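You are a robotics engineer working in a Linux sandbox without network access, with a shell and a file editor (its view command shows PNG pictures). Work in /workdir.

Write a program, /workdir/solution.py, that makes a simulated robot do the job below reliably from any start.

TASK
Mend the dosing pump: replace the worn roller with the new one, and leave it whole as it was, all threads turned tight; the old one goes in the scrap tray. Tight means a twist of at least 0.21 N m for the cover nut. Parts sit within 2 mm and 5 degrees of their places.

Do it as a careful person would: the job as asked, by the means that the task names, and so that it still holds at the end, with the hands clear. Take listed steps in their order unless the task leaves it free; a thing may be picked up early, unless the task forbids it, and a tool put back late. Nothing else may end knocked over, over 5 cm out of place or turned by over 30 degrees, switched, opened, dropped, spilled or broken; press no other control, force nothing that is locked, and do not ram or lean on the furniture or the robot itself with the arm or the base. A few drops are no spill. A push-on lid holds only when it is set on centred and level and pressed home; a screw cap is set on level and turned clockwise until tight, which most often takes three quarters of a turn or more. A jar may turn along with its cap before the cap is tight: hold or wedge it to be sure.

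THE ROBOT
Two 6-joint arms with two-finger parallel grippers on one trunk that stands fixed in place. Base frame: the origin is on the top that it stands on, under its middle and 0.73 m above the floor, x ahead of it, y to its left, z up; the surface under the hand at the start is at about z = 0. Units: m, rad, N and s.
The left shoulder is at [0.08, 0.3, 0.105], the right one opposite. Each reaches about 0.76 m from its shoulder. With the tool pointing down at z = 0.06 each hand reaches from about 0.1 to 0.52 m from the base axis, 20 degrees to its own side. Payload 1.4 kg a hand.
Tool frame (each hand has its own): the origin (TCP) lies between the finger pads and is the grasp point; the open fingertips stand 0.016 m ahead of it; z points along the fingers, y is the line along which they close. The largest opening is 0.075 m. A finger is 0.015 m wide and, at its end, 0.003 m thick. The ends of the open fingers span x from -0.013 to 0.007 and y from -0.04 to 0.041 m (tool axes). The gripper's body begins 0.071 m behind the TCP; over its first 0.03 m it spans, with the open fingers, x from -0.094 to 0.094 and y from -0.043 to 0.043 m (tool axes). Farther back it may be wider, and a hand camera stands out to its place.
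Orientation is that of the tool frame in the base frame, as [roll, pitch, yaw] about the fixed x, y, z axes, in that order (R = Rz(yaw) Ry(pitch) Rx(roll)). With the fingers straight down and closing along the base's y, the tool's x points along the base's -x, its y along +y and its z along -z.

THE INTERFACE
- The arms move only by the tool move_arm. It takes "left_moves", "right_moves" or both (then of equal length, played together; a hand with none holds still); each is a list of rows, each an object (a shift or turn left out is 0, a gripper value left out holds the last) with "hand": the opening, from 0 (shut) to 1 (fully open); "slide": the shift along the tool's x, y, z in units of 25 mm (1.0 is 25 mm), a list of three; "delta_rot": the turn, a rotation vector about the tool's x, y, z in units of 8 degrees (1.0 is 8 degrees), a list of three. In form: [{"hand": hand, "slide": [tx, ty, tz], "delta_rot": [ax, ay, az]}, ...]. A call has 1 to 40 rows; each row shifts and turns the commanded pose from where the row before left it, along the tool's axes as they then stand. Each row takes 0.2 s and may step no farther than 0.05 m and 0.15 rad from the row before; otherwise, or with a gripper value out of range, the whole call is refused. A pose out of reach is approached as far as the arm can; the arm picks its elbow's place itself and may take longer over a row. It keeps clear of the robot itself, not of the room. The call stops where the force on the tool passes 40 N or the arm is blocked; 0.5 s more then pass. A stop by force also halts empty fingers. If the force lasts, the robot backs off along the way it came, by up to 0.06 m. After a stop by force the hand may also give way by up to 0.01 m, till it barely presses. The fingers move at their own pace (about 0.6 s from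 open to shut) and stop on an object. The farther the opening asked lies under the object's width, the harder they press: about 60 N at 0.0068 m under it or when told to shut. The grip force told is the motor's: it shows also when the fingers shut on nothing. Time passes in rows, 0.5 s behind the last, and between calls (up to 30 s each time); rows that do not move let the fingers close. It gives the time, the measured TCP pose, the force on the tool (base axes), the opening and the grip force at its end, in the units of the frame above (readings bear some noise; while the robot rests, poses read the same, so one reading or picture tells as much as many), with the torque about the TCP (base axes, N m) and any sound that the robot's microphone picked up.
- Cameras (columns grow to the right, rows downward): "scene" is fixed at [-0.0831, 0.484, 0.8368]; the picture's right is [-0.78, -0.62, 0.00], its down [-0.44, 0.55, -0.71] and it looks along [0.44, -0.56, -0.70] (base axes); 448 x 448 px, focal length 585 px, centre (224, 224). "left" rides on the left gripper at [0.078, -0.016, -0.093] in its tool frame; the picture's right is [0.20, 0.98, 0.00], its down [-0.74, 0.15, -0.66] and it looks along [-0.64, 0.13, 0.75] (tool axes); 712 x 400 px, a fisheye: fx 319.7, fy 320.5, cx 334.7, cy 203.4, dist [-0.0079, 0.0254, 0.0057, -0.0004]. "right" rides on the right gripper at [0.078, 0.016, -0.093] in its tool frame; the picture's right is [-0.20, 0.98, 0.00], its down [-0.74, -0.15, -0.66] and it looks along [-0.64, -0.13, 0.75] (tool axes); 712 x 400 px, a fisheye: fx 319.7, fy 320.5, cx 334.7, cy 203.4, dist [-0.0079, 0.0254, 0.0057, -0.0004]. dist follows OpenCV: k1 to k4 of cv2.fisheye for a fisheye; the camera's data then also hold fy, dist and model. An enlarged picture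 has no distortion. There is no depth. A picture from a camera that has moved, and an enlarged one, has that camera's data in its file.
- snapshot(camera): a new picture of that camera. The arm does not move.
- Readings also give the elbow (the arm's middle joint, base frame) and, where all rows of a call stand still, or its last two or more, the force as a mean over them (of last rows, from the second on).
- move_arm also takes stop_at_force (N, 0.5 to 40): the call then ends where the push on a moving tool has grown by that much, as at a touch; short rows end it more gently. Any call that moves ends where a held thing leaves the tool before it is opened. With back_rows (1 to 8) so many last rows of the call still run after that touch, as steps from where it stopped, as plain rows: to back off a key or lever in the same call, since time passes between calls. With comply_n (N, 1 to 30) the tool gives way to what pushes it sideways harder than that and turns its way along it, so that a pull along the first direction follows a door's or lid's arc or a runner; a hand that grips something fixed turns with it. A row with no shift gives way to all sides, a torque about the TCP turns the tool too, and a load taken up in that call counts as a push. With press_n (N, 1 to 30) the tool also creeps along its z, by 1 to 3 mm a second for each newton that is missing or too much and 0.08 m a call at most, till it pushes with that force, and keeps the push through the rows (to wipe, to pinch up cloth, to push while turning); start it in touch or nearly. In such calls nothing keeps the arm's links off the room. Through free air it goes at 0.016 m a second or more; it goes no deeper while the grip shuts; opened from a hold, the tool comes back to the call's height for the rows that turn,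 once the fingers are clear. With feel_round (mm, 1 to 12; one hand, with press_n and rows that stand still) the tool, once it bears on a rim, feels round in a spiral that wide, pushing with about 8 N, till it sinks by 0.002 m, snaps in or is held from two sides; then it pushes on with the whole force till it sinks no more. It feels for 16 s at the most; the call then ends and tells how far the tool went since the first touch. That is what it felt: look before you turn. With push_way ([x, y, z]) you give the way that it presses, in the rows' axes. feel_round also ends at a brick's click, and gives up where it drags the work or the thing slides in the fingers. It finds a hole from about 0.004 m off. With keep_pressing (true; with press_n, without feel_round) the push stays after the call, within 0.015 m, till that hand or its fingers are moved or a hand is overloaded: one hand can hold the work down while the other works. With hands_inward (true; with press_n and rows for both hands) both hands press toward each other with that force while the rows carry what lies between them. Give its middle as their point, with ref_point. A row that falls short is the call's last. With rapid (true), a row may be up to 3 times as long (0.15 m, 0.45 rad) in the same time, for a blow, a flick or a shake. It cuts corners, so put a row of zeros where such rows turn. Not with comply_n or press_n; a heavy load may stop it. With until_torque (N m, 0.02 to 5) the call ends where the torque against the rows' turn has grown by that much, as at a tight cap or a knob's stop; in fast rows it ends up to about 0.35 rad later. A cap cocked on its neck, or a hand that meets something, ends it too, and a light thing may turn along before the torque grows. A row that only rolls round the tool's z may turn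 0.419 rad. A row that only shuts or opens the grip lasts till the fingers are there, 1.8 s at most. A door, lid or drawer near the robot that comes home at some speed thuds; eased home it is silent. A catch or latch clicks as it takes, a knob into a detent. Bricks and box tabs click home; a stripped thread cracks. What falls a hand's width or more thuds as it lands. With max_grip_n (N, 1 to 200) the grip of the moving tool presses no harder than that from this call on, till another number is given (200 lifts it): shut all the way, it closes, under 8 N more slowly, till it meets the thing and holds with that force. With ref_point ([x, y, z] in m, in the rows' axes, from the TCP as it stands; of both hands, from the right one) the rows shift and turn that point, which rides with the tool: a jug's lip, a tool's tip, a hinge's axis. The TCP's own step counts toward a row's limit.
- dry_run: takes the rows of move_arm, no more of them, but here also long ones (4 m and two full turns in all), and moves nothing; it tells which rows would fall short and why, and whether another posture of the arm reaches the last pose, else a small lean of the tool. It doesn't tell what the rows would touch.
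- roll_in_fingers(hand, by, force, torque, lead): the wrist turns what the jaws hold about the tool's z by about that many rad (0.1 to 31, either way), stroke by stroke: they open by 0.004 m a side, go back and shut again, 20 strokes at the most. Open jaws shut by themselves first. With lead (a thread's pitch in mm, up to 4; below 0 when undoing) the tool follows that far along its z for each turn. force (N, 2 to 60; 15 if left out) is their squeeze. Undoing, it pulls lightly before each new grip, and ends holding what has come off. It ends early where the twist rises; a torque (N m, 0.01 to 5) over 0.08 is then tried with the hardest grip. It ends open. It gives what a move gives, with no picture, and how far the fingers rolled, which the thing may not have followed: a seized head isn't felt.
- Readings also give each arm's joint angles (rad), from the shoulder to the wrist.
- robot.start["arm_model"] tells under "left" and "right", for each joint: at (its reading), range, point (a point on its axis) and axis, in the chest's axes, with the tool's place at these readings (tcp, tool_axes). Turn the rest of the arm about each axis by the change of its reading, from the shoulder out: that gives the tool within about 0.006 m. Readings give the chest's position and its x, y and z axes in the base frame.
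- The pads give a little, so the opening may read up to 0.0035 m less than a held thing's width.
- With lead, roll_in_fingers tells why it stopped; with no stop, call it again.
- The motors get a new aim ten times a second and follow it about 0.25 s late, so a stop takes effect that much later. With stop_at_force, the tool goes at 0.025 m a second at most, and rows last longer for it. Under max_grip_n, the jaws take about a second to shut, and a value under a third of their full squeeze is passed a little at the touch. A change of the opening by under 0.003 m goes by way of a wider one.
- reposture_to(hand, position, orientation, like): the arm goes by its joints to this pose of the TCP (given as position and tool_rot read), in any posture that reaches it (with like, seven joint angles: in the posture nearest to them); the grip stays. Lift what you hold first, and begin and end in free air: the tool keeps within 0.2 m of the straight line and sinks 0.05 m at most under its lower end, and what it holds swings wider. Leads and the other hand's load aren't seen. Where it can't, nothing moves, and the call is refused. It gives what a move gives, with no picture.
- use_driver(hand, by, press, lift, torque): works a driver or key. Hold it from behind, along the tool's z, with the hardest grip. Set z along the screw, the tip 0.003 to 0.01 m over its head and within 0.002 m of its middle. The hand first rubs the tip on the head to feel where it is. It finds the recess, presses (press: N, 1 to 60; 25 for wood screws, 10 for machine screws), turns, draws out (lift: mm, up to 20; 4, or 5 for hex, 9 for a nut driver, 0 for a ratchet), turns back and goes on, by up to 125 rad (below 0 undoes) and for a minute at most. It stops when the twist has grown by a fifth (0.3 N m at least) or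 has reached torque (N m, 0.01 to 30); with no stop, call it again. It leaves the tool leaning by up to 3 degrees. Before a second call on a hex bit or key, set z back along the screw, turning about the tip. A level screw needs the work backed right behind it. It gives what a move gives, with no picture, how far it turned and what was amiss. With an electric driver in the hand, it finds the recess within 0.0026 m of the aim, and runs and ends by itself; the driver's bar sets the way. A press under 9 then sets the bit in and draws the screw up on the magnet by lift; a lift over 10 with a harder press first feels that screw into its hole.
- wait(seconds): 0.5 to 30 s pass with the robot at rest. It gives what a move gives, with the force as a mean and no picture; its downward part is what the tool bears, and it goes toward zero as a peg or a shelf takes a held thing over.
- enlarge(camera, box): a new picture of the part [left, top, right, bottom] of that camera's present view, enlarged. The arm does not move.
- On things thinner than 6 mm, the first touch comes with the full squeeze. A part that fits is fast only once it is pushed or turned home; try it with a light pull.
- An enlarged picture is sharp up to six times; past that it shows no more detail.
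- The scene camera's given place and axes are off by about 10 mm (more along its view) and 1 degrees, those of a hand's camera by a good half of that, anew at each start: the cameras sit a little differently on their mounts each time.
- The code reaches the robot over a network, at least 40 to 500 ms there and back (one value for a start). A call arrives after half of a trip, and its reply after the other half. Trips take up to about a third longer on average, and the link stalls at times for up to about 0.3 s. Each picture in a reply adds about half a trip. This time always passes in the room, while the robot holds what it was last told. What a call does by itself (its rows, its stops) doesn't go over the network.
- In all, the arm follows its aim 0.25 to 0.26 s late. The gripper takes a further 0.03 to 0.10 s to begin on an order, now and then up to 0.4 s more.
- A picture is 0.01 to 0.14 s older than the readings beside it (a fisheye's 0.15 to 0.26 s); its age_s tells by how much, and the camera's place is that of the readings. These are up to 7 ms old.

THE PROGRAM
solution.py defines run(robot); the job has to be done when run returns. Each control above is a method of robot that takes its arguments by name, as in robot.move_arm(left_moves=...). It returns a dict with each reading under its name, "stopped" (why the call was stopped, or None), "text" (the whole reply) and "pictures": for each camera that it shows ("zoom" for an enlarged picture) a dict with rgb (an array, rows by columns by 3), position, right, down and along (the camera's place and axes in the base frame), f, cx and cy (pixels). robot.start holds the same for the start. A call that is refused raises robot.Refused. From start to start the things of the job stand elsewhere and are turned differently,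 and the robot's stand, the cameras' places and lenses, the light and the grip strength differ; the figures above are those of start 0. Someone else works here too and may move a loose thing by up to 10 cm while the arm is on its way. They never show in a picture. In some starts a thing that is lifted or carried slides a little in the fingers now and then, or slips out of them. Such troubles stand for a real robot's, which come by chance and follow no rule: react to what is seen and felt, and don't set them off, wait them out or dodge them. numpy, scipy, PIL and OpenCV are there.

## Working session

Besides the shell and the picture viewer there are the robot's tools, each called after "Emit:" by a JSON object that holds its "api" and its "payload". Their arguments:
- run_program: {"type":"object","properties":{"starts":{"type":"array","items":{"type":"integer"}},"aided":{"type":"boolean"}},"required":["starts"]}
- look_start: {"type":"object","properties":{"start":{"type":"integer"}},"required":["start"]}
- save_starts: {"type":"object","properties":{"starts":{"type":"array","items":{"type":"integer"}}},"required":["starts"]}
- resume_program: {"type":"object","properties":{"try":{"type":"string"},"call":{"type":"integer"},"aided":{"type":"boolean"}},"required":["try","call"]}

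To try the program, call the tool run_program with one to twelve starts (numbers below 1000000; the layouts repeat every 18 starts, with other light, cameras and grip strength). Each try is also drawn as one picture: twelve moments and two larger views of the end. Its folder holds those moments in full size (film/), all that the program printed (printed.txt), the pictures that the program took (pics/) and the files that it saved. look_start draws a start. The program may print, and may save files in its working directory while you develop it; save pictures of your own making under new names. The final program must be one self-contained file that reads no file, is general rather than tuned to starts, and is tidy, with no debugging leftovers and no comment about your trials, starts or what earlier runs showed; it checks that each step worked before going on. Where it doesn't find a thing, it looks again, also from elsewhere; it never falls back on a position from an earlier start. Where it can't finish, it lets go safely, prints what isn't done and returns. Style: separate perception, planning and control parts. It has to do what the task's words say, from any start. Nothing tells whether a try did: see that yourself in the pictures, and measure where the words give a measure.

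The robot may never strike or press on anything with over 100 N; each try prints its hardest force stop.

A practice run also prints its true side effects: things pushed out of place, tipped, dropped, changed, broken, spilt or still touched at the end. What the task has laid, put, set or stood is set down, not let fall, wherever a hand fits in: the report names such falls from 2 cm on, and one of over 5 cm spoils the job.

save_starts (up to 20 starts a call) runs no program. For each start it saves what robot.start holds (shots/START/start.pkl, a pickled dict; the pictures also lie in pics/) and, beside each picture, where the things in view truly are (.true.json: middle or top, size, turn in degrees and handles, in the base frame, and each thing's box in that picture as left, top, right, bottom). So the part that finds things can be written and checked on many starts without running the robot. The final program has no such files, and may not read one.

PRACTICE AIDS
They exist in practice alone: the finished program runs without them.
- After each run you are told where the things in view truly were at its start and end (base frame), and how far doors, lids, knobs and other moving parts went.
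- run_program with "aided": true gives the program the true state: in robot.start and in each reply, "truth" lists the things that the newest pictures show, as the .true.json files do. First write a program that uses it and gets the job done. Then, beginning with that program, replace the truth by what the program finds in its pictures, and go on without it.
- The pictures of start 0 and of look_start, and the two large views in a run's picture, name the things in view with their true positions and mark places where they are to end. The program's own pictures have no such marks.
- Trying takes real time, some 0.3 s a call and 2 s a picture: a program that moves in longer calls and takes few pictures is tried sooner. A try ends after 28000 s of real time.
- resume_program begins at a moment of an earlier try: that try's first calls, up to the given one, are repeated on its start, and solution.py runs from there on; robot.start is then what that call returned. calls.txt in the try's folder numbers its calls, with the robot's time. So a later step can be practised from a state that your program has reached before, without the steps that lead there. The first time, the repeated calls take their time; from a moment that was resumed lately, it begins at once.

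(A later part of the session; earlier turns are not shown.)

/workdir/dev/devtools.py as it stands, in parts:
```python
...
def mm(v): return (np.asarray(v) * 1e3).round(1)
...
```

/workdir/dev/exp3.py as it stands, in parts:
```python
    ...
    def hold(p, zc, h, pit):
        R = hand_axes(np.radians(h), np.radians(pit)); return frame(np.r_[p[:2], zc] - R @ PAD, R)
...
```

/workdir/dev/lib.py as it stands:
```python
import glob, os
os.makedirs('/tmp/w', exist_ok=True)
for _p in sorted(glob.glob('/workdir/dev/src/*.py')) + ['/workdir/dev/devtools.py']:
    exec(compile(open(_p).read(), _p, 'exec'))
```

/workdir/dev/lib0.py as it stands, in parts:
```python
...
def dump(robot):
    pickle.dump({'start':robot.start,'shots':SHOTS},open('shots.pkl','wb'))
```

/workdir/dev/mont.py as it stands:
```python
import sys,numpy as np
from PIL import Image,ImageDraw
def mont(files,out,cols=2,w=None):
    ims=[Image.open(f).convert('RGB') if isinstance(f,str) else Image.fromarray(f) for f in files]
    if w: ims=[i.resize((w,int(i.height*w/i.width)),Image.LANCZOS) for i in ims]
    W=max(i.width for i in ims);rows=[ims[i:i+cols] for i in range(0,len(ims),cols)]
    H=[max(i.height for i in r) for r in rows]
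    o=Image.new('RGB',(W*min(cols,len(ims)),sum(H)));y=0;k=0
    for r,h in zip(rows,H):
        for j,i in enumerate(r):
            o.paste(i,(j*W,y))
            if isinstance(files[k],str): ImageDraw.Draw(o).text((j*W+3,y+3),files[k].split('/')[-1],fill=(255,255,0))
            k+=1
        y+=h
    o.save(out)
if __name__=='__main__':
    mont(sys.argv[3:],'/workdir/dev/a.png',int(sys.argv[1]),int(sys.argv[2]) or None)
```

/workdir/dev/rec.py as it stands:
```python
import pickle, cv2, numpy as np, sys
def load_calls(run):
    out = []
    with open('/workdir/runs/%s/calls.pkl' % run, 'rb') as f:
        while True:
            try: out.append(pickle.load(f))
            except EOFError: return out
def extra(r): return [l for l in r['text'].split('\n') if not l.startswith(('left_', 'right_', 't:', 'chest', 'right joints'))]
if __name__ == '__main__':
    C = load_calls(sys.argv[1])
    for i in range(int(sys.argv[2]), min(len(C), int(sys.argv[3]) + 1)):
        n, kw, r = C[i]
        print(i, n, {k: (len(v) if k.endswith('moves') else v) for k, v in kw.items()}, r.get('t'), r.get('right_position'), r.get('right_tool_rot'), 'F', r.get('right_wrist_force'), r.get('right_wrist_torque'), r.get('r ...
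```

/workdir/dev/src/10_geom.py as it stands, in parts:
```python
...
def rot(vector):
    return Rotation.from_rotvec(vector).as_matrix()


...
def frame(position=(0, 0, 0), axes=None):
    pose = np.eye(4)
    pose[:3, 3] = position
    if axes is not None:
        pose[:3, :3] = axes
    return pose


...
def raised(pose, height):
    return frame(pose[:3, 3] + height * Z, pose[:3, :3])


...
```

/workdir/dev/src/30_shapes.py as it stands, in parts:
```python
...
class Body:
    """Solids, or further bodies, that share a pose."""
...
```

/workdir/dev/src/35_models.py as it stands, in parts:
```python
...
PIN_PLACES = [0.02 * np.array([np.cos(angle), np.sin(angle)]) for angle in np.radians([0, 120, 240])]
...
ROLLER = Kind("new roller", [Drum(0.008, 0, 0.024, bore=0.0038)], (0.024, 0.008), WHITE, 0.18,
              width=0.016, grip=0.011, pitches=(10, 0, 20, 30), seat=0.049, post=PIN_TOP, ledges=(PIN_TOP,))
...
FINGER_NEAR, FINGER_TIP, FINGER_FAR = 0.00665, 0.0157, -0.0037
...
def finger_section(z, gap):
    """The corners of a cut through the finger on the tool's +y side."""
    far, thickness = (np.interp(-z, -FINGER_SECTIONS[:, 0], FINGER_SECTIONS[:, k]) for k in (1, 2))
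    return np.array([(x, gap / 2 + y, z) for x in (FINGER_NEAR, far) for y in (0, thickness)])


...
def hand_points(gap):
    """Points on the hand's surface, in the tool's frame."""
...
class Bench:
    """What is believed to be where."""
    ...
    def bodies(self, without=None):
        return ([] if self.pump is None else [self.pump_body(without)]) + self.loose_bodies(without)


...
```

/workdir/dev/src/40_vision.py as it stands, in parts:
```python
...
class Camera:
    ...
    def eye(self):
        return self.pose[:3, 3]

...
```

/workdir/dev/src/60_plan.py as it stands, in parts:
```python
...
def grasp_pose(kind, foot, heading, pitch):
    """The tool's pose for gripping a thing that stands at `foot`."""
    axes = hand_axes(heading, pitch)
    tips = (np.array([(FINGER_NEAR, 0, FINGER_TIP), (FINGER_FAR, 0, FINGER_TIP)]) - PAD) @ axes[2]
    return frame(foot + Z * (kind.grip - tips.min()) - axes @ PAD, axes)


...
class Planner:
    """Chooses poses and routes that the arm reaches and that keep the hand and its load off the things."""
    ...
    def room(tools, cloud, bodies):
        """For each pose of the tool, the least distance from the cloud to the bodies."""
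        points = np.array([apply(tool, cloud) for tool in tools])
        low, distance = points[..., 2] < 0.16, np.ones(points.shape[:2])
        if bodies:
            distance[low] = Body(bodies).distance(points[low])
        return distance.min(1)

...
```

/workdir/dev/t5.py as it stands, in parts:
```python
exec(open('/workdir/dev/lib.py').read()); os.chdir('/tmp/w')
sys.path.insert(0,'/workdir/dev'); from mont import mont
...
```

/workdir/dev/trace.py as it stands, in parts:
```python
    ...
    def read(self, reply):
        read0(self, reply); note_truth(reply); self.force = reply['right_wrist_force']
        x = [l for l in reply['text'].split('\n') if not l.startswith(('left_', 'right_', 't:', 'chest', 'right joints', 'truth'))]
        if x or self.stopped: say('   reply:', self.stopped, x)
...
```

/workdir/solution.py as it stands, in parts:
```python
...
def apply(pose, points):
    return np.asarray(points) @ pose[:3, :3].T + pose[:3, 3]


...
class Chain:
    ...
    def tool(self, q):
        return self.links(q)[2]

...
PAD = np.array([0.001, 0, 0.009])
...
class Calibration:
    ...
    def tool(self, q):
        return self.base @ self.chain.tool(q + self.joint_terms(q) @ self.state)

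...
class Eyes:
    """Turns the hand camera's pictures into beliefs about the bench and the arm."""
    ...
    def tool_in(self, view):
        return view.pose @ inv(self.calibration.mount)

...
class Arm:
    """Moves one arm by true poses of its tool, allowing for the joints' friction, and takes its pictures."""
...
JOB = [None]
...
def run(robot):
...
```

```bash
cd /workdir; cut -c1-250 runs/014_start5/log.txt | sed -n '/STEP 6/,$p'
```

```text
 208 STEP 6 16.989268758
 208 > grip new roller
 208  > search new roller
 211  see_again new roller True score 0.78 n 53 moved [0.6 3.1 0.6] [ 0.2 -0.1  0. ] at [-85.  109.1  12.5] yaw 2.3 tilt 0.0 | err [-1.   3.1  0.5] true yaw 88.0 tilt 0
 213  see_again new roller True score 0.79 n 54 moved [ 0.2 -0.2 -0. ] [-0.1  0.1 -0. ] at [-84.8 109.   12.5] yaw 2.3 tilt 0.0 | err [-0.8  3.   0.5] true yaw 88.0 tilt 0
 217  settle miss [ 0.1 -0.  -0.2] [ 0.1 -0.1 -0. ] head 57.9
 218  shut new roller F [-0.5, 0.1, 2.3] T [-0.06 -0.04 -0.01] gap 14.0 pitch 10.1
 218 > lift
 220  see_load True score 0.83 n 30 moved [ 0.3  0.1 -0.8] [-0.9  1.  -0. ] at [-83.4 109.6  32.6] yaw 2.3 tilt 1.9 | err [-0.4  3.6  0.6] true yaw 87.0 tilt 1
 220 > fit new roller
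 220  > thread_on
 220   > go_over
 224   see_pump True score 0.82 n 298 moved [ 1.1 -1.1  0.6] [-0.1 -0.2 -0.1]
 224   see_load True score 0.86 n 31 moved [ 0.3 -0.1 -0.3] [-0.1  0.1 -0. ] at [-24.4  12.4  92.5] yaw -44.8 tilt 2.2 | err [ 2.6  0.4 -2.5] true yaw 40.0 tilt 3
 229   settle miss [-3.5 10.5 -1.9] [1.9 0.9 0.6] head 9.9
 230   press z 81.0 depth 6.0 -> 0.3 off [-2.5 11.6] F [-0.4, 10.7, -0.2] T [-0.24  0.    0.15] gap 13.9 at [-22.9  10.9  93.3] yaw -45.3 tilt 2.8 | err [ 3.1 -2.1 -2.7] true yaw 39.0 tilt 4
 232   see_pump True score 0.80 n 376 moved [-0.6  0.1 -0.1] [-0.1  0.   0.1]
 232   see_load True score 0.86 n 31 moved [-0.2  0.1  0.2] [ 0.2 -0.1  0. ] at [-13.7 -24.2 102.5] yaw -48.3 tilt 3.9 | err [ 2.3 -0.2 -2.5] true yaw 36.0 tilt 5
 237   settle miss [  1.2 -14.2   4.1] [-3.  -0.6 -0.6] head 9.9
 238   press z 81.0 depth 6.0 -> -2.0 off [-0.9 -7. ] F [0.6, -0.7, 7.5] T [-0.13 -0.01  0.04] gap 13.9 at [-20.7  -6.7  91. ] yaw -45.9 tilt 1.7 | err [ 1.3  1.3 -2. ] true yaw 38.0 tilt 3
 240   see_pump True score 0.79 n 312 moved [-0.7  0.7 -0.1] [0.  0.1 0.1]
 240   see_load True score 0.72 n 26 moved [-0.5  0.   0.7] [ 0.1 -0.5  0. ] at [-16.1   0.2  96.6] yaw -45.9 tilt 1.2 | err [ 1.9  0.2 -1.4] true yaw 38.0 tilt 3
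 245   settle miss [-1.3 -1.6 -2.5] [-0.4  0.3 -0.1] head 9.9
 246   press z 81.0 depth 6.0 -> -1.2 off [-1.2 -0.9] F [4.1, 3.2, 4.6] T [-0.09  0.    0.01] gap 13.9 at [-19.7  -0.7  91.8] yaw -45.8 tilt 0.3 | err [ 1.3  0.3 -1.2] true yaw 38.0 tilt 2
 248   see_pump True score 0.78 n 268 moved [-0.7  0.4  0.1] [0.  0.1 0.1]
 248   see_load True score 0.86 n 31 moved [ 0.5 -0.2 -0.7] [-0.2  0.4 -0. ] at [-21.1  -0.2  96.9] yaw -45.8 tilt 0.3 | err [ 1.9 -0.2 -2.1] true yaw 38.0 tilt 1
 248   settle miss [0.3 0.1 0.9] [-0.1  0.3  0. ] head 9.9
 249   press z 81.0 depth 6.0 -> -2.1 off [-0.  0.] F [3.2, 2.2, 4.4] T [-0.07  0.04  0.03] gap 13.9 at [-21.6  -0.4  90.9] yaw -45.8 tilt 0.5 | err [ 2.4  0.6 -2.1] true yaw 38.0 tilt 2
 251   see_pump True score 0.79 n 295 moved [-0.2  0.6 -0.3] [0.  0.  0.1]
 251   see_load True score 0.92 n 33 moved [ 0.1  0.1 -0.1] [-0.2  0.   0. ] at [-19.8   0.9  99.3] yaw -45.8 tilt 0.3 | err [ 2.2 -0.1 -1.7] true yaw 38.0 tilt 2
 256   settle miss [-1.7 -1.   0.2] [-0.4  0.5  0.1] head 9.9
 257   press z 81.0 depth 6.0 -> -2.1 off [-1.5 -1.2] F [2.9, 2.6, 5.9] T [-0.1   0.06  0.  ] gap 13.9 at [-21.8   0.2  90.9] yaw -46.0 tilt 0.1 | err [ 2.2  1.2 -2.1] true yaw 37.0 tilt 2
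 259   see_pump True score 0.81 n 283 moved [-0.3  0.9  0. ] [0.1 0.  0.1]
 259   see_load True score 0.92 n 33 moved [-0.1  0.1  0.1] [ 0.3 -0.1  0. ] at [-20.7   0.2  97.2] yaw -45.8 tilt 0.4 | err [ 2.3  0.2 -1.8] true yaw 38.0 tilt 2
 260   settle miss [0.2 0.9 0.2] [ 0.1 -0.   0.1] head 9.9
 261   press z 81.0 depth 6.0 -> -7.0 off [1.8 1.5] F [-3.0, -0.9, 1.0] T [ 0.02 -0.06 -0.03] gap 13.9 at [-18.   -0.   85.9] yaw -45.8 tilt 0.5 | err [ 2.  -0.  -2.1] true yaw 37.0 tilt 2
 262  press z 49.0 depth 4.0 -> 11.3 off [2.  0.6] F [0.7, 0.0, 10.7] T [ 0.03  0.06 -0.17] gap 13.9 at [-18.4   0.4  72.3] yaw -47.1 tilt 1.8 | err [ 1.6  0.4 -2.7] true yaw 36.0 tilt 3
 262  > release
 266  see_pump new roller True score 0.80 n 384 moved [-0.4  0.9  0. ] [ 0.1 -0.   0.1]
 266  see_seated new roller -0.8 score 0.88 n 49 moved [ 0.2 -0.4 -0.8] [-0.2 -0.1  0. ]
 266 STEP 7 19.89894353
 266 > grip rotor disc
 266  > search rotor disc
 269  see_again rotor disc True score 0.92 n 178 moved [-0.6 -0.2 -0.2] [-0.3  0.3  0.1] at [  13.1 -311.7    8.3] yaw -13.9 tilt 0.0 | err [-1.9 -1.7 -0.7] true yaw -164.0 tilt 0
 271  see_again rotor disc True score 0.85 n 145 moved [0.3 0.3 0.2] [-0.3  0.2 -0. ] at [  13.4 -311.4    8.4] yaw -13.9 tilt 0.0 | err [-1.6 -1.4 -0.6] true yaw -164.0 tilt 0
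 273  settle miss [ 0.5 -0.3  0.2] [-0.  -0.2 -0. ] head -16.2
 274  shut rotor disc F [-2.7, 0.8, 0.0] T [-0.03 -0.05  0.04] gap 18.2 pitch 15.2
 274 > lift
 276  see_load True score 0.92 n 140 moved [ 0.5 -0.1  0.4] [-0.   0.1 -5.3] at [  13.3 -310.8   32.6] yaw -19.5 tilt 0.4 | err [-1.7 -0.8 -0.4] true yaw -170.0 tilt 1
 276 > fit rotor disc
 276  > thread_on
 276   > go_over
 280   see_pump True score 0.86 n 420 moved [-0.   0.1  0.1] [ 0.  -0.   0.1]
 280   see_load True score 0.88 n 134 moved [ 0.1  0.2 -0.1] [ 0.   0.1 -0.2] at [  0.9   1.2 131.4] yaw 59.8 tilt 0.3 | err [-0.1  0.2  0.4] true yaw -90.0 tilt 0
 283   settle miss [ 0.4  0.1 -1.7] [-0.2  0.2  0.1] head 62.9
 284   press z 121.0 depth 6.0 -> -6.1 off [-0.2  0.5] F [4.2, 1.7, 1.1] T [-0.02  0.07  0.06] gap 17.6 at [ -0.2   0.6 123.8] yaw 59.9 tilt 0.3 | err [ 0.8 -0.4 -0.2] true yaw -90.0 tilt 0
 286   see_pump True score 0.85 n 382 moved [ 0.4 -0.4  0.1] [-0.  -0.1 -0. ]
 286   see_load True score 0.87 n 132 moved [ 0.  0. -0.] [ 0.1  0.  -0.1] at [  0.1   0.9 118.7] yaw 60.0 tilt 0.1 | err [ 0.1 -0.1 -0.3] true yaw -90.0 tilt 0
 287   settle miss [0.2 0.6 0.5] [-0.1  0.1  0.1] head 63.1
 288   press z 105.0 depth 6.0 -> -5.3 off [-0.   0.3] F [3.8, 3.2, 2.3] T [-0.01  0.06  0.01] gap 17.6 at [ -0.    0.3 108.6] yaw 60.1 tilt 0.2 | err [-0.  -0.7  0.6] true yaw -90.0 tilt 0
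 290   see_pump True score 0.87 n 314 moved [0.2 0.1 0.6] [ 0.1 -0.1  0. ]
 290   see_load True score 0.86 n 126 moved [-0.  -0.1  0. ] [-0.   0.1 -0. ] at [-0.4 -0.  95.3] yaw 60.1 tilt 0.3 | err [-0.4 -0.   0.3] true yaw -90.0 tilt 0
 291   settle miss [-0.2  0.   1.7] [-0.2  0.3 -0. ] head 63.1
 292   press z 81.0 depth 6.0 -> -6.5 off [ 0.2 -0.1] F [4.1, 3.2, 0.7] T [-0.01  0.09  0.02] gap 17.6 at [ 0.2 -0.1 83.4] yaw 59.9 tilt 0.1 | err [ 0.2 -0.1 -0.6] true yaw -90.0 tilt 0
 293  press z 73.0 depth 4.0 -> -0.1 off [-0.   0.1] F [3.5, 1.6, 4.6] T [-0.14  0.1   0.  ] gap 17.6 at [-0.   0.1 81.8] yaw 60.0 tilt 0.3 | err [-0.   0.1 -0.2] true yaw -90.0 tilt 1
 293  > release
 297  see_pump rotor disc True score 0.58 n 353 moved [-0.2 -0.1 -0.3] [ 0.   0.1 -0. ]
 297  see_seated rotor disc -0.2 score 0.92 n 167 moved [ 0.3  0.2 -0.2] [-0.1  0.1 -0. ]
 297 STEP 8 22.129788235
 297 > grip cover
 297  > search cover
 300  see_again cover True score 0.87 n 202 moved [-0.  -1.3  0.2] [-0.4 -0.2 -0. ] at [ -20.3 -183.1   31.6] yaw -28.1 tilt 0.0 | err [-1.3 -1.1 -0.4] true yaw -118.0 tilt 0
 302  see_again cover True score 0.88 n 202 moved [-0.2  0.3 -0.6] [-0.5 -0.1  0. ] at [ -20.5 -182.8   31.1] yaw -28.1 tilt 0.0 | err [-1.5 -0.8 -0.9] true yaw -118.0 tilt 0
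 303  settle miss [-0.4 -0.1 -0.9] [ 0.1  0.2 -0.1] head 9.6
 304  shut cover F [-2.2, -0.7, 0.3] T [-0.02  0.   -0.09] gap 26.8 pitch 19.7
 304 > lift
 306  see_load True score 0.75 n 163 moved [ 0.4 -0.7  0.2] [-0.6 -0.3 -0. ] at [ -21.5 -183.5   56.1] yaw -28.0 tilt 0.6 | err [-1.5 -0.5  0.1] true yaw -118.0 tilt 0
 306 > fit cover
 306  > thread_on
 306   > go_over
 310   see_pump True score 0.86 n 484 moved [-0.   0.2  0.5] [ 0.1 -0.  -0. ]
 310   see_load True score 0.72 n 156 moved [0.  0.1 0. ] [ 0.1  0.  -0. ] at [ -0.9   0.2 107.3] yaw 0.1 tilt 0.6 | err [ 0.1 -0.8  0.3] true yaw -90.0 tilt 1
 312   settle miss [-0.5  0.4 -0.6] [-0.2  0.1  0.3] head 37.7
 313   press z 72.0 depth 6.0 -> -6.0 off [-0.4  0.2] F [3.5, 3.2, 1.3] T [-0.09  0.03 -0.02] gap 26.8 at [-0.4  0.1 98. ] yaw 0.2 tilt 0.1 | err [-0.4  0.1 -0. ] true yaw -90.0 tilt 0
 315   see_pump True score 0.83 n 447 moved [-0.3  0.7  0.1] [0.1 0.  0. ]
 315   see_load True score 0.70 n 147 moved [-0.2  0.   0.1] [0.1 0.1 0. ] at [ 0.2 -0.3 95.1] yaw 0.1 tilt 0.0 | err [-0.8 -0.3  0.1] true yaw -90.0 tilt 0
 316   settle miss [-0.5 -0.6  0.5] [-0.   0.1  0. ] head 37.7
 317   press z 57.0 depth 6.0 -> -7.3 off [-0.2  0.2] F [-2.8, -1.9, -0.9] T [ 0.01 -0.06 -0.04] gap 26.8 at [-0.2  0.1 81.7] yaw -0.1 tilt 0.1 | err [-0.2  0.1 -0.3] true yaw -90.0 tilt 0
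 318  press z 45.0 depth 4.0 -> -0.4 off [-0.3  0.2] F [1.9, 2.3, 5.2] T [ 0.   -0.04 -0.07] gap 26.8 at [-0.3  0.1 76.6] yaw 0.0 tilt 0.1 | err [-0.3  0.1 -0.4] true yaw -90.0 tilt 0
 318  > release
 322  see_pump cover True score 0.65 n 377 moved [-0.3 -0.  -0.3] [-0.   0.1  0. ]
 322  see_seated cover 0.3 score 0.83 n 180 moved [-0.3  0.   0.3] [ 0.2 -0.1  0. ]
 322 STEP 9 24.197284515
 322 > grip cover nut
 322  > search cover nut
 325  see_again cover nut True score 0.89 n 68 moved [ 1.7 -0.9  1.1] [ 0.4 -0.2 -0. ] at [-147.4   29.9   11.2] yaw 103.4 tilt 0.0 | err [0.6 0.9 3.2] true yaw -69.0 tilt 0
 327  see_again cover nut True score 0.80 n 61 moved [ 0.1  1.4 -1.5] [-0.4  0.3  0. ] at [-147.4   31.3    9.7] yaw 103.4 tilt 0.0 | err [0.6 2.3 1.7] true yaw -69.0 tilt 0
 328  settle miss [ 0.5  0.5 -0.7] [-0.1  0.   0.1] head 61.3
 329  shut cover nut F [-1.5, -2.0, -0.4] T [-0.04  0.06  0.02] gap 26.6 pitch 0.2
 329 > lift
 331  see_load True score 0.96 n 46 moved [ 1.   1.3 -0.6] [ 2.2 -1.4  0. ] at [-146.1   33.9   33.1] yaw 103.3 tilt 2.7 | err [-1.1  1.9  1.1] true yaw -69.0 tilt 0
 331 > fit cover nut
 331  > thread_on
 331   > go_over
 335   see_pump True score 0.69 n 413 moved [1.3 0.2 0.5] [ 0.1 -0.1 -0. ]
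 335   see_load True score 0.98 n 47 moved [ 0.1 -0.2  0.2] [-0.2 -0.2  0. ] at [ -1.2  -0.9 131.1] yaw 169.7 tilt 0.4 | err [-0.2  0.1 -0.9] true yaw -2.0 tilt 2
 336   settle miss [0.7 0.4 0.8] [ 0.  -0.1  0.2] head 127.7
 337   press z 121.0 depth 6.0 -> -0.5 off [ 0.7 -0.6] F [3.0, 3.6, 4.2] T [-0.09  0.04  0.05] gap 26.6 at [  0.7  -0.7 128.4] yaw 169.8 tilt 0.8 | err [-0.3  0.3 -0.6] true yaw -2.0 tilt 2
 339   see_pump True score 0.67 n 407 moved [-0.7 -0.8 -0.2] [-0.1  0.1 -0. ]
 339   see_load True score 0.90 n 43 moved [ 0.1 -0.1  0.1] [-0.1 -0.2  0. ] at [ -0.   -0.7 135.3] yaw 169.7 tilt 0.5 | err [-0.   0.3 -0.7] true yaw -2.0 tilt 2
 340   settle miss [-0.1  0.4  1.2] [ 0.3 -0.   0. ] head 127.7
 341   press z 121.0 depth 6.0 -> -6.3 off [0.4 0.5] F [1.3, 2.4, 5.0] T [0.12 0.03 0.05] gap 26.6 at [  0.4   0.5 122.6] yaw 169.6 tilt 0.1 | err [ 0.4  0.5 -0.4] true yaw -3.0 tilt 0
 342  press z 115.0 depth 4.0 -> -0.4 off [0.5 0.6] F [4.1, 3.6, 4.8] T [-0.15  0.35 -0.07] gap 26.6 at [  0.4   0.6 122.5] yaw 169.7 tilt 0.4 | err [ 0.4  0.6 -0.5] true yaw -3.0 tilt 0
 342  > release
 346  see_pump cover nut True score 0.61 n 450 moved [ 0.5 -0.7  0.2] [-0.1 -0.  -0. ]
 346  see_seated cover nut 6.7 score 0.83 n 63 moved [ 0.2 -0.6  0.7] [ 0.2  0.1 -0. ]
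```

```bash
cd /workdir/dev; python3 - <<'E'
from rec import *
C=load_calls('014_start5')
np.set_printoptions(precision=3,suppress=True,linewidth=200)
for i in range(219,250):
    n,kw,r=C[i]
    if n=='move_arm':
        rows=kw['right_moves']; s=np.sum([x['slide'] for x in rows],0)*25; t=np.sum([x['delta_rot'] for x in rows],0)*8
        print(i,len(rows),'slide',s.round(1),'rot',t.round(1),'pos',r['right_position'],'q',r['right_joint angles'],'F',r['right_wrist_force'],r['right_wrist_torque'],extra(r))
    else: print(i,n, r['text'][:200] if n=='dry_run' else '')
print(C[0][2]['arm_model']['right']['range'])
E
```

```text
219 6 slide [ -8.9   1.7 -35.2] rot [-0.1 -1.3 -0. ] pos [0.2524, 0.042, 0.0491] q [1.038, 0.524, 0.0, 1.449, 1.025, 1.534, 0.038] F [0.3, 1.7, -2.8] [0.07, -0.03, -0.03] []
220 enlarge 
221 dry_run every row is in reach
222 13 slide [  12.7 -119.4  -60.5] rot [ 8.5 -0.6 48. ] pos [0.3101, -0.053, 0.1073] q [0.728, 0.3, 0.0, 1.534, 1.15, 1.599, 0.546] F [2.6, 7.8, -0.9] [-0.21, 0.04, 0.13] []
223 4 slide [-6.5 -1.8 -6.4] rot [ 0.1 -1.3 -0.4] pos [0.3109, -0.0535, 0.1096] q [0.726, 0.297, 0.0, 1.529, 1.152, 1.6, 0.545] F [0.1, 6.2, -2.7] [-0.1, -0.03, 0.0] []
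224 enlarge 
225 2 slide [-0.8 -5.1 -1.2] rot [ 0.8 -0.3  0.2] pos [0.3109, -0.0538, 0.1097] q [0.724, 0.297, 0.0, 1.529, 1.154, 1.6, 0.545] F [-0.8, 5.9, -4.3] [-0.11, 0.01, 0.09] []
226 2 slide [-0.5 -4.2 -1.3] rot [ 0.7 -0.2  0.2] pos [0.3109, -0.0542, 0.11] q [0.723, 0.297, 0.0, 1.529, 1.155, 1.599, 0.545] F [-2.7, 6.3, -4.3] [-0.04, -0.1, 0.09] []
227 2 slide [ 0.4 -4.4 -0.4] rot [ 0.8 -0.   0.2] pos [0.3109, -0.0545, 0.1102] q [0.723, 0.297, 0.0, 1.529, 1.157, 1.6, 0.546] F [-3.6, 4.9, -5.9] [0.07, 0.0, 0.13] []
228 2 slide [ 1.1 -4.7  0.3] rot [0.9 0.1 0.1] pos [0.311, -0.0552, 0.1108] q [0.723, 0.295, 0.0, 1.529, 1.157, 1.6, 0.545] F [-0.1, 9.5, -5.0] [-0.11, 0.08, 0.14] []
229 2 slide [-1.  -3.5 -1.2] rot [ 0.7 -0.3  0.2] pos [0.3112, -0.0553, 0.1111] q [0.721, 0.293, 0.0, 1.529, 1.157, 1.602, 0.548] F [0.8, 11.1, -6.3] [-0.19, 0.11, 0.21] []
230 4 slide [ 0.8 -2.4 11.8] rot [ 0.6 -0.4  0.1] pos [0.3119, -0.0545, 0.1103] q [0.721, 0.274, 0.0, 1.559, 1.124, 1.6, 0.55] F [-0.4, 10.7, -0.2] [-0.24, 0.0, 0.15] []
231 3 slide [-2.6  0.  -9.6] rot [ 0.4  0.7 -0.1] pos [0.3199, -0.0872, 0.1183] q [0.684, 0.276, 0.0, 1.52, 1.225, 1.702, 0.545] F [-2.0, 0.2, -1.5] [0.15, -0.04, -0.08] []
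232 enlarge 
233 3 slide [ 4.8 11.3  6.4] rot [-1.3  0.6 -1.3] pos [0.319, -0.0843, 0.1179] q [0.696, 0.276, 0.0, 1.522, 1.218, 1.709, 0.538] F [1.8, 0.4, 2.3] [-0.02, 0.01, -0.05] []
234 3 slide [2.1 7.3 2.3] rot [-0.8  0.3  0.2] pos [0.3154, -0.0782, 0.1159] q [0.712, 0.276, 0.0, 1.529, 1.206, 1.698, 0.538] F [0.3, 0.0, 2.5] [-0.08, 0.05, 0.03] []
235 2 slide [-6.4  7.1 -3.1] rot [-1.5 -1.1  0.1] pos [0.315, -0.0772, 0.1163] q [0.712, 0.286, 0.0, 1.515, 1.22, 1.695, 0.539] F [-1.6, -3.7, 0.8] [0.05, -0.03, 0.02] []
236 2 slide [5.7 0.9 6.2] rot [-0.2  1.1 -0.2] pos [0.3143, -0.0763, 0.1162] q [0.712, 0.286, 0.0, 1.515, 1.218, 1.688, 0.539] F [2.1, 0.0, 4.3] [-0.13, -0.04, 0.01] []
237 2 slide [0.1 3.7 1.6] rot [-0.8  0.1 -0. ] pos [0.3141, -0.0756, 0.1158] q [0.712, 0.286, 0.0, 1.515, 1.216, 1.684, 0.539] F [0.7, -0.6, 4.7] [-0.07, -0.06, -0.02] []
238 5 slide [ 1.8  3.6 10.2] rot [-0.8  0.  -0. ] pos [0.3121, -0.0692, 0.1069] q [0.721, 0.283, 0.0, 1.555, 1.166, 1.665, 0.541] F [0.6, -0.7, 7.5] [-0.13, -0.01, 0.04] []
239 3 slide [ -6.6  -1.2 -14.7] rot [-0.1 -0.2  0.4] pos [0.318, -0.0634, 0.1119] q [0.714, 0.298, 0.0, 1.517, 1.171, 1.648, 0.543] F [-4.3, -2.6, -3.4] [-0.04, -0.08, -0.04] []
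240 enlarge 
241 2 slide [ 0.2 -1.   1.2] rot [-0.1  0.8 -0.4] pos [0.3188, -0.0631, 0.1111] q [0.712, 0.305, 0.0, 1.511, 1.175, 1.646, 0.543] F [-4.1, -1.7, -2.0] [-0.02, -0.06, -0.06] []
242 2 slide [ 1.  -0.1 -0.3] rot [-0.1  0.4 -0.3] pos [0.318, -0.0633, 0.1112] q [0.71, 0.307, 0.0, 1.51, 1.178, 1.637, 0.534] F [-3.7, -1.3, -1.7] [0.02, -0.09, -0.07] []
243 2 slide [ 1.   1.3 -0.4] rot [-0.   0.2  0.8] pos [0.3178, -0.0628, 0.1108] q [0.71, 0.311, 0.0, 1.504, 1.183, 1.635, 0.539] F [-3.8, -3.6, -2.2] [0.03, -0.09, 0.02] []
244 2 slide [ 3.9 -1.5 -2.6] rot [-0.1  0.  -0.1] pos [0.3167, -0.0626, 0.1113] q [0.712, 0.309, 0.0, 1.504, 1.185, 1.635, 0.539] F [4.0, 4.5, 2.4] [-0.01, -0.07, 0.05] []
245 2 slide [ 2.5 -0.6  0.9] rot [ 0.1  0.4 -0.1] pos [0.3146, -0.0641, 0.1091] q [0.712, 0.309, 0.0, 1.515, 1.187, 1.635, 0.539] F [2.4, 2.7, 0.6] [-0.03, -0.05, 0.02] []
246 3 slide [-3.   2.5  8.6] rot [-0.7 -1.  -0.1] pos [0.3139, -0.0635, 0.1071] q [0.714, 0.295, 0.0, 1.539, 1.161, 1.634, 0.539] F [4.1, 3.2, 4.6] [-0.09, 0.0, 0.01] []
247 2 slide [  1.    2.4 -13.5] rot [ 0.1  0.2 -0.2] pos [0.3115, -0.0624, 0.1133] q [0.721, 0.295, 0.0, 1.517, 1.189, 1.632, 0.543] F [1.5, 0.1, -0.7] [-0.02, -0.08, 0.0] []
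248 enlarge 
249 3 slide [ 3.5 -1.2 12.5] rot [-0.  -0.6 -0.1] pos [0.3108, -0.0628, 0.1072] q [0.721, 0.279, 0.0, 1.562, 1.145, 1.634, 0.545] F [3.2, 2.2, 4.4] [-0.07, 0.04, 0.03] []
[[-2.58309, 3.01942], [-1.53589, 2.05949], [0.0, 0.0], [0.03491, 3.05433], [-1.53589, 1.53589], [0.03491, 3.10669], [-2.05949, 2.05949]]
```

```bash
cd /workdir/dev; ls ../runs/014_start5/ov | tr '\n' ' '; python3 mont.py 3 530 ../runs/014_start5/ov/{213_again,220_load,224_load,232_load,248_load,259_load}.jpg
```

```text
005_findpump.jpg 008_findpump.jpg 011_find.jpg 011_findpump.jpg 022_seated.jpg 024_seated.jpg 138_load.jpg 141_load.jpg 147_again.jpg 150_seated.jpg 152_seated.jpg 155_load.jpg 158_load.jpg 164_again.jpg 166_rotor.jpg 169_seated.jpg 171_seated.jpg 175_load.jpg 178_load.jpg 184_again.jpg 186_rollers.jpg 189_seated.jpg 191_seated.jpg 196_load.jpg 199_find.jpg 202_load.jpg 208_again.jpg 211_again.jpg 213_again.jpg 220_load.jpg 224_load.jpg 232_load.jpg 240_load.jpg 248_load.jpg 251_load.jpg 259_load.jpg 266_seated.jpg 269_again.jpg 271_again.jpg 276_load.jpg 280_load.jpg 286_load.jpg 290_load.jpg 297_seated.jpg 300_again.jpg 302_again.jpg 306_load.jpg 310_load.jpg 315_load.jpg 322_seated.jpg 325_again.jpg 327_again.jpg 331_load.jpg 335_load.jpg 339_load.jpg 346_seated.jpg 
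```

View /workdir/dev/a.png

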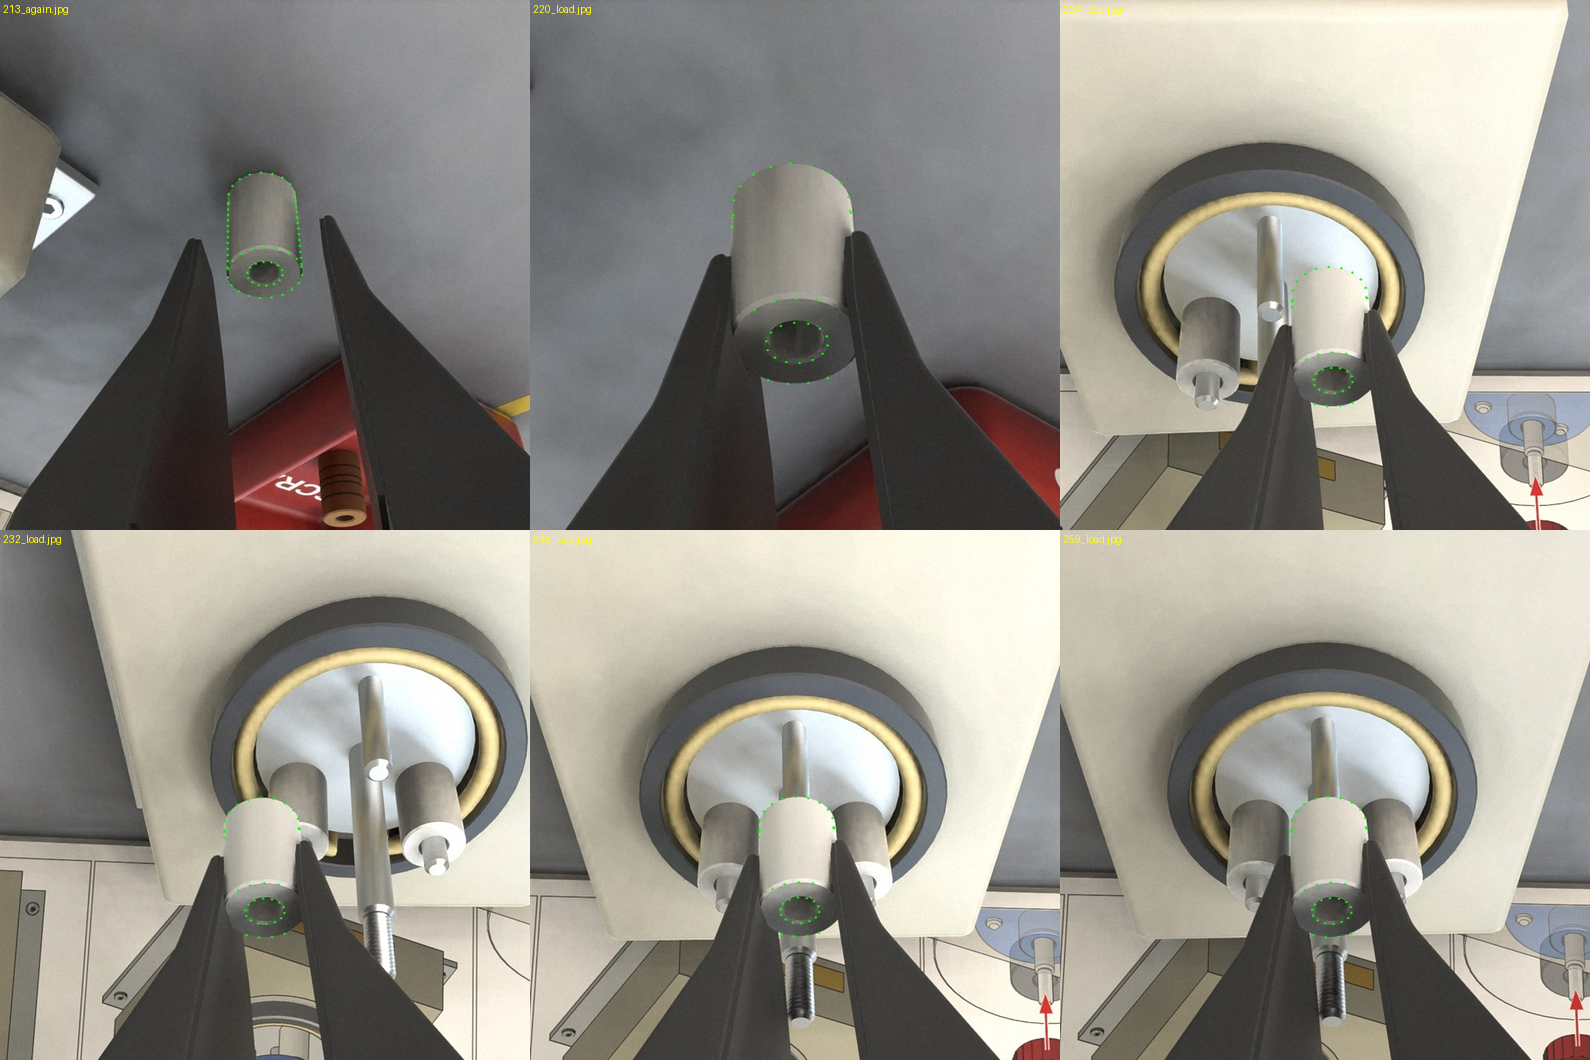

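```bash
cd /workdir/dev; cat > t7.py <<'E'
exec(open('/workdir/dev/lib.py').read())
b=Bench(); b.pump=np.eye(4); b.rotor=np.radians(60)
places=[rot(Z*b.rotor)[:2,:2]@at for at in PIN_PLACES]
b.sound_rollers=[Body(ROLLER.solids,frame((*p,ROLLER.seat))) for p in places if p[0]>0]
def dense(gap):
    f=[]
    for z in FINGER_TIP-np.arange(0,0.07,0.001):
        c=finger_section(z,gap); f+=[np.linspace(c[k],c[k+2],40) for k in (0,1)]
    f=np.vstack(f); return np.vstack([f,f*[1,-1,1],hand_points(gap)])
for grip in (0.011,0.014):
  for pitch in (0,10,20,25,30,35):
    row=[]
    for h in (0,5,10,15,20,30,40,50,60,70,80,90):
        p=grasp_pose(replace(ROLLER,grip=grip),np.array([-.02,0,ROLLER.seat]),np.radians(h),np.radians(pitch))
        r=[Planner.room([raised(p,k) for k in np.arange(0,.06,.004)],f(g),b.bodies()).min() for f in (dense,) for g in (.0142,.024)]
        row.append('%4.1f/%4.1f'%tuple(mm(r)))
    print(grip,pitch,' '.join(row))
E
python3 t7.py
```

```text
0.011 0  3.1/ 3.8  1.4/ 2.5 -0.4/ 2.4 -2.1/ 2.7 -3.7/ 1.2 -1.7/-2.0 -3.7/-3.1 -3.7/-2.9 -3.6/-3.9 -3.8/-4.0 -3.6/-3.8 -3.9/-3.8
0.011 10  3.1/ 5.0  1.4/ 5.0 -0.4/ 4.5 -2.1/ 2.8 -3.7/ 1.2 -1.3/-2.0 -3.8/-3.1 -3.8/-2.8 -3.6/-3.8 -3.9/-3.9 -3.3/-3.6 -3.4/-3.6
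0.011 20  3.1/ 5.3  1.4/ 5.1 -0.4/ 4.5 -2.1/ 2.8 -3.7/ 1.2 -1.1/-2.0 -3.9/-3.1 -3.8/-2.4 -3.5/-3.9 -3.0/-3.9 -2.6/-3.8 -2.7/-3.8
0.011 25  3.4/ 5.5  1.7/ 5.2 -0.0/ 4.7 -1.5/ 2.9 -2.7/ 1.2 -1.1/-2.0 -3.2/-3.1 -3.7/-2.0 -3.0/-3.9 -2.6/-3.8 -2.3/-3.8 -2.7/-3.7
0.011 30  4.1/ 5.8  3.4/ 5.3  2.1/ 5.1  0.8/ 4.2 -0.3/ 2.5 -0.1/-0.7 -2.0/-2.7 -3.4/-1.4 -2.8/-3.9 -2.5/-3.7 -2.6/-3.7 -2.4/-3.7
0.011 35  4.1/ 6.1  4.1/ 5.6  4.1/ 5.2  3.9/ 5.0  3.2/ 4.8  2.4/ 2.1  0.2/-0.2 -2.4/-0.4 -2.8/-3.8 -2.4/-3.8 -2.5/-3.9 -2.7/-3.7
0.014 0  3.1/ 5.7  1.4/ 4.5 -0.4/ 4.2 -2.1/ 2.8 -3.7/ 1.2 -1.7/-2.0 -3.7/-3.1 -3.7/-2.9 -3.6/-3.9 -3.8/-4.0 -3.2/-3.8 -3.0/-3.8
0.014 10  3.1/ 8.0  1.4/ 6.3 -0.4/ 4.5 -2.1/ 2.8 -3.7/ 1.2 -1.3/-2.0 -3.8/-3.1 -3.8/-2.8 -3.6/-3.8 -3.0/-3.9 -2.5/-3.6 -2.6/-3.6
0.014 20  3.1/ 8.0  1.4/ 6.3 -0.4/ 4.5 -2.1/ 2.8 -3.7/ 1.2 -1.1/-2.0 -3.9/-3.1 -3.8/-2.4 -2.7/-3.9 -2.5/-3.9 -2.4/-3.8 -2.7/-3.8
0.014 25  3.5/ 8.2  1.9/ 6.5  0.2/ 4.8 -1.1/ 3.0 -2.5/ 1.3 -1.1/-2.0 -3.2/-3.1 -3.3/-2.0 -2.4/-3.9 -2.6/-3.8 -2.3/-3.8 -2.7/-3.7
0.014 30  4.1/ 8.5  3.6/ 7.6  2.3/ 6.0  1.0/ 4.4  0.1/ 2.7  0.2/-0.4 -2.0/-2.2 -3.0/-1.4 -2.8/-3.9 -2.5/-3.7 -2.6/-3.7 -2.4/-3.7
0.014 35  4.1/ 8.7  4.1/ 8.4  4.1/ 7.9  4.1/ 6.4  3.3/ 5.0  2.6/ 2.2  0.3/ 0.1 -2.0/-0.3 -2.8/-3.8 -2.4/-3.8 -2.5/-3.9 -2.7/-3.7
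```

```bash
cd /workdir/dev; cp ../solution.py /tmp/w/s014.py; cat > t8.py <<'E'
import os; os.chdir('/tmp/w')
exec(open('/tmp/w/s014.py').read())
REPLAY=('014_start5',346)
m0=Arm.move; OUT=[]
def move(self,path,free=True,**o):
    t0=self.tool; r=m0(self,path,free,**o); goal=self.calibration.tool(path[-1])
    if free: OUT.append('%d len %s miss %s dq %s trim %s'%(len(self.robot.calls),mm(np.linalg.norm((goal-t0)[:3,3])),mm(apply(self.tool,PAD)-apply(goal,PAD)),mm(path[-1]-self.q).round(0),mm(self.trim).round(0)))
    return r
Arm.move=move
p0=Arm.picture; VV={}
def picture(self,*a,**k):
    v=p0(self,*a,**k); VV[len(self.robot.calls)]=[v]; return v
Arm.picture=picture
sl=Eyes.see_load
def see_load(self,view):
    n=len(self.arm.robot.calls); VV[n]+=[self.tool_in(view),self.bench.hold.copy(),self.arm.gap,self.bench.load.kind.name]; return sl(self,view)
Eyes.see_load=see_load
try: run(None)
except SystemExit: pass
open('miss.txt','w').write('\n'.join(OUT))
pickle.dump((VV,JOB[0].bench.pump),open('v014.pkl','wb'))
E
python3 t8.py; sed 's/\. / /g; s/\.\]/]/g; s/  */ /g' /tmp/w/miss.txt | awk 'NR<28 || NR>100'
```

```text
1 len 131.5 miss [ 1.7 0.3 -0.4] dq [ 2 -4 1 6 4 -0] trim [ 1 -1 0 2 1 -0]
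4 len 143.2 miss [-2.5 1.9 0.6] dq [-13 -0 3 -4 4 4] trim [-4 -2 1 0 3 1]
7 len 70.7 miss [-1.3 -0.3 1.4] dq [ -2 5 1 -4 -3 -15] trim [-5 0 2 -1 1 -4]
10 len 119.8 miss [ 0.5 0.3 -2.1] dq [-2 -4 -5 5 -4 -1] trim [-6 -1 -0 1 0 -5]
12 len 113.4 miss [-0.4 -0.4 -1.2] dq [ 1 3 -7 4 0 -2] trim [-6 -0 -3 2 0 -6]
14 len 86.4 miss [ 0.3 -0.6 0.4] dq [ 6 4 -3 5 8 11] trim [-4 2 -4 4 3 -1]
16 len 109.0 miss [-0.4 -0.7 -0.1] dq [ -3 -7 8 -10 -9 -6] trim [-5 -1 -1 0 -0 -3]
18 len 52.6 miss [ 2.3 -0.4 1.7] dq [ 8 -0 7 0 6 5] trim [-2 -1 2 0 2 -1]
21 len 41.0 miss [1.1 0 2 ] dq [ 5 -1 8 -3 7 6] trim [ 0 -2 5 -1 5 1]
23 len 22.5 miss [-1.4 -1.2 -3.5] dq [-0 -7 -5 -4 -2 -4] trim [ 0 -4 3 -2 4 -1]
25 len 4.4 miss [ 0.1 -0 -0.4] dq [ 0 -1 -0 0 0 0] trim [ 0 -5 3 -2 4 -0]
31 len 2.2 miss [ 0.2 -1.5 -1.5] dq [ 3 -1 -5 2 -1 6] trim [ 1 -5 1 -1 4 2]
32 len 1.8 miss [-0 -0.1 1 ] dq [-0 -1 5 -4 -1 2] trim [ 1 -5 3 -3 4 3]
33 len 1.0 miss [ 0.1 0.1 -0.2] dq [-0 1 -2 1 -0 -6] trim [ 1 -5 2 -3 4 1]
39 len 1.0 miss [-0.5 0.4 -1.6] dq [-3 -6 2 -4 -3 -6] trim [-0 -7 3 -4 2 -2]
40 len 2.1 miss [ 0.4 -0.1 -1.4] dq [ 1 -6 2 0 1 8] trim [ 0 -10 4 -4 3 1]
46 len 2.1 miss [2.1 1.9 4.1] dq [ 1 4 11 1 3 -0] trim [ 1 -8 8 -4 4 1]
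47 len 5.2 miss [-2.1 -1.2 -1.2] dq [-0 3 -9 -2 1 -3] trim [ 0 -7 5 -4 4 -0]
48 len 2.6 miss [1.7 0.3 2.3] dq [ 1 2 7 -0 -1 -1] trim [ 1 -6 8 -4 3 -0]
49 len 2.8 miss [-1.1 -1.1 -0.6] dq [ 0 1 -4 -2 -1 5] trim [ 1 -6 6 -5 3 2]
50 len 1.6 miss [1.1 1 0.6] dq [-1 -1 3 2 -1 -3] trim [ 1 -6 7 -4 2 0]
51 len 1.6 miss [-0.5 -0.1 0.4] dq [-0 -1 3 -4 1 3] trim [ 1 -6 8 -5 3 2]
57 len 2.4 miss [0.9 1.5 2.4] dq [-2 -4 15 -8 -1 -3] trim [-0 -8 15 -8 2 0]
58 len 3.3 miss [-1.5 0.5 -1.1] dq [-4 -2 -1 -3 -1 -3] trim [ -2 -9 14 -10 2 -1]
59 len 1.9 miss [-0.5 -0.8 -0.4] dq [ 1 -0 -1 -2 1 1] trim [ -2 -9 14 -11 2 -0]
65 len 2.0 miss [2 1.9 2.1] dq [-1 4 3 8 1 -1] trim [-2 -8 15 -7 3 -1]
66 len 3.4 miss [-0.5 -0.9 -0.5] dq [-0 2 -5 0 -3 -1] trim [-2 -7 13 -7 2 -1]
243 len 1.8 miss [ 1.8 0.6 -0.6] dq [ 0 -4 3 4 -3 0] trim [-2 -4 14 -8 -5 -8]
244 len 1.8 miss [0.9 0.7 0 ] dq [-1 -2 2 2 -3 -0] trim [-2 -5 15 -7 -6 -8]
245 len 1.3 miss [-1.1 -1.5 -2.5] dq [ 0 -1 -8 1 -2 -0] trim [-2 -6 11 -7 -7 -8]
247 len 5.4 miss [-1 0.8 0.7] dq [-3 2 -0 -1 1 -0] trim [-3 -5 11 -7 -6 -8]
250 len 6.6 miss [ 0.2 -0.3 2.1] dq [ 1 7 -0 1 1 2] trim [-3 -2 11 -6 -6 -8]
252 len 3.4 miss [-0.3 -0.9 1.8] dq [ 1 4 2 -5 -1 1] trim [-3 -0 12 -9 -7 -7]
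253 len 2.1 miss [-0.4 -0.9 1.8] dq [ 1 4 2 -5 -1 1] trim [ -2 1 13 -11 -7 -7]
254 len 2.0 miss [-1 -0.8 0.5] dq [-0 4 -4 -1 -1 0] trim [ -2 3 11 -11 -7 -7]
255 len 1.4 miss [-1.4 -1 0.1] dq [-0 2 -3 -4 1 1] trim [ -2 4 10 -13 -7 -6]
256 len 1.7 miss [-1.4 -1 0.2] dq [ -0 -4 7 -13 0 1] trim [ -3 2 13 -18 -7 -6]
258 len 6.2 miss [-0.2 1.3 0.1] dq [-2 -1 1 1 1 -5] trim [ -4 2 13 -18 -7 -8]
260 len 2.1 miss [0.2 0.8 0.2] dq [-1 -1 2 1 1 1] trim [ -4 1 14 -18 -6 -8]
265 len 18.1 miss [ 1.7 1.6 -1.4] dq [ 0 -3 -2 11 1 -1] trim [ -4 0 13 -13 -6 -8]
268 len 316.0 miss [-3.1 0.4 -2.3] dq [ 1 8 -18 9 0 3] trim [-3 3 6 -9 -6 -6]
270 len 28.1 miss [-2 0.6 -1.6] dq [ -0 10 -19 14 0 1] trim [-3 7 -1 -4 -6 -6]
272 len 3.0 miss [-1.2 1 -1.4] dq [-2 2 -8 5 1 1] trim [-4 8 -5 -2 -6 -6]
273 len 2.0 miss [ 0.6 -0.2 0.2] dq [ 0 2 -1 4 0 0] trim [-4 9 -5 -0 -6 -6]
278 len 326.1 miss [-0 1.1 -2.8] dq [-1 -6 -2 4 3 -0] trim [-4 6 -6 1 -4 -6]
279 len 2.0 miss [ 0.9 0.9 -2.3] dq [ 0 -7 0 4 2 -0] trim [-4 3 -6 3 -3 -6]
281 len 2.2 miss [ 0.9 1.1 -1.5] dq [ 0 -9 7 -1 2 -4] trim [-4 -0 -3 2 -3 -8]
282 len 2.1 miss [ 0.4 0.5 -2.5] dq [-0 -8 0 1 1 2] trim [-4 -4 -3 3 -3 -7]
283 len 2.6 miss [ 0.4 0.1 -1.7] dq [ 0 -6 1 -0 0 2] trim [-4 -6 -3 3 -2 -6]
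287 len 2.0 miss [ 0.8 -0.2 0.5] dq [ 2 -4 7 -5 0 0] trim [-3 -7 0 1 -2 -6]
291 len 2.4 miss [-0.2 0.2 1.7] dq [ -1 -6 14 -15 -0 -1] trim [ -4 -10 6 -5 -3 -6]
296 len 48.2 miss [2 1.6 1.9] dq [ 0 4 1 10 1 1] trim [-4 -8 6 -1 -2 -6]
299 len 190.2 miss [-3.8 2.1 -0.6] dq [ -9 16 -16 4 -0 -11] trim [ -7 -1 -0 0 -2 -10]
301 len 29.5 miss [-1.1 -0.5 -0.3] dq [-0 4 -5 1 -2 -1] trim [ -7 0 -2 1 -3 -11]
303 len 1.2 miss [-0.4 -0.1 -0.9] dq [ 2 -2 -2 1 2 0] trim [ -6 -0 -3 1 -2 -11]
308 len 208.6 miss [ 0.3 0.9 -4.3] dq [ 0 -20 12 -12 3 -3] trim [ -6 -9 2 -4 -1 -12]
311 len 0.7 miss [-1 0.2 -0.3] dq [-3 -3 4 -7 -3 -1] trim [ -8 -10 3 -6 -2 -12]
312 len 1.1 miss [ 0.6 -0.7 -0.6] dq [ 2 -2 1 -1 -1 2] trim [ -7 -11 4 -7 -3 -11]
316 len 3.1 miss [-0.5 -0.5 0.5] dq [ 0 1 1 -3 0 1] trim [ -7 -10 4 -8 -3 -11]
321 len 30.1 miss [2.4 1.2 1.5] dq [ 1 3 0 11 0 4] trim [ -6 -9 4 -4 -3 -10]
324 len 178.1 miss [0.2 1.6 3.5] dq [ -1 10 4 -1 -1 -11] trim [ -7 -5 6 -4 -3 -14]
326 len 32.4 miss [1.1 1 1.3] dq [1 5 0 4 0 7] trim [ -7 -3 6 -2 -3 -11]
328 len 2.8 miss [ 0.6 0.4 -0.7] dq [ 1 -5 3 -0 -0 1] trim [ -6 -5 7 -3 -3 -11]
333 len 178.7 miss [0.7 1.7 2.5] dq [-2 2 7 1 -1 -4] trim [ -7 -4 10 -2 -4 -12]
334 len 4.1 miss [-0.3 -0.7 -1.6] dq [ 0 2 -9 6 -1 -3] trim [ -7 -4 6 0 -4 -13]
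336 len 1.8 miss [0.5 0.4 0.8] dq [-0 -1 4 -2 -2 3] trim [ -7 -4 8 -0 -4 -12]
338 len 4.6 miss [-1.4 -0.1 2 ] dq [-2 7 -2 -2 2 -1] trim [ -8 -1 7 -1 -4 -13]
340 len 3.6 miss [0.1 0.1 1.2] dq [2 3 1 0 3 1] trim [ -7 0 7 -1 -2 -12]
345 len 9.8 miss [0.8 0.8 1.1] dq [-0 -6 12 -7 0 -0] trim [ -7 -2 12 -4 -2 -12]
```

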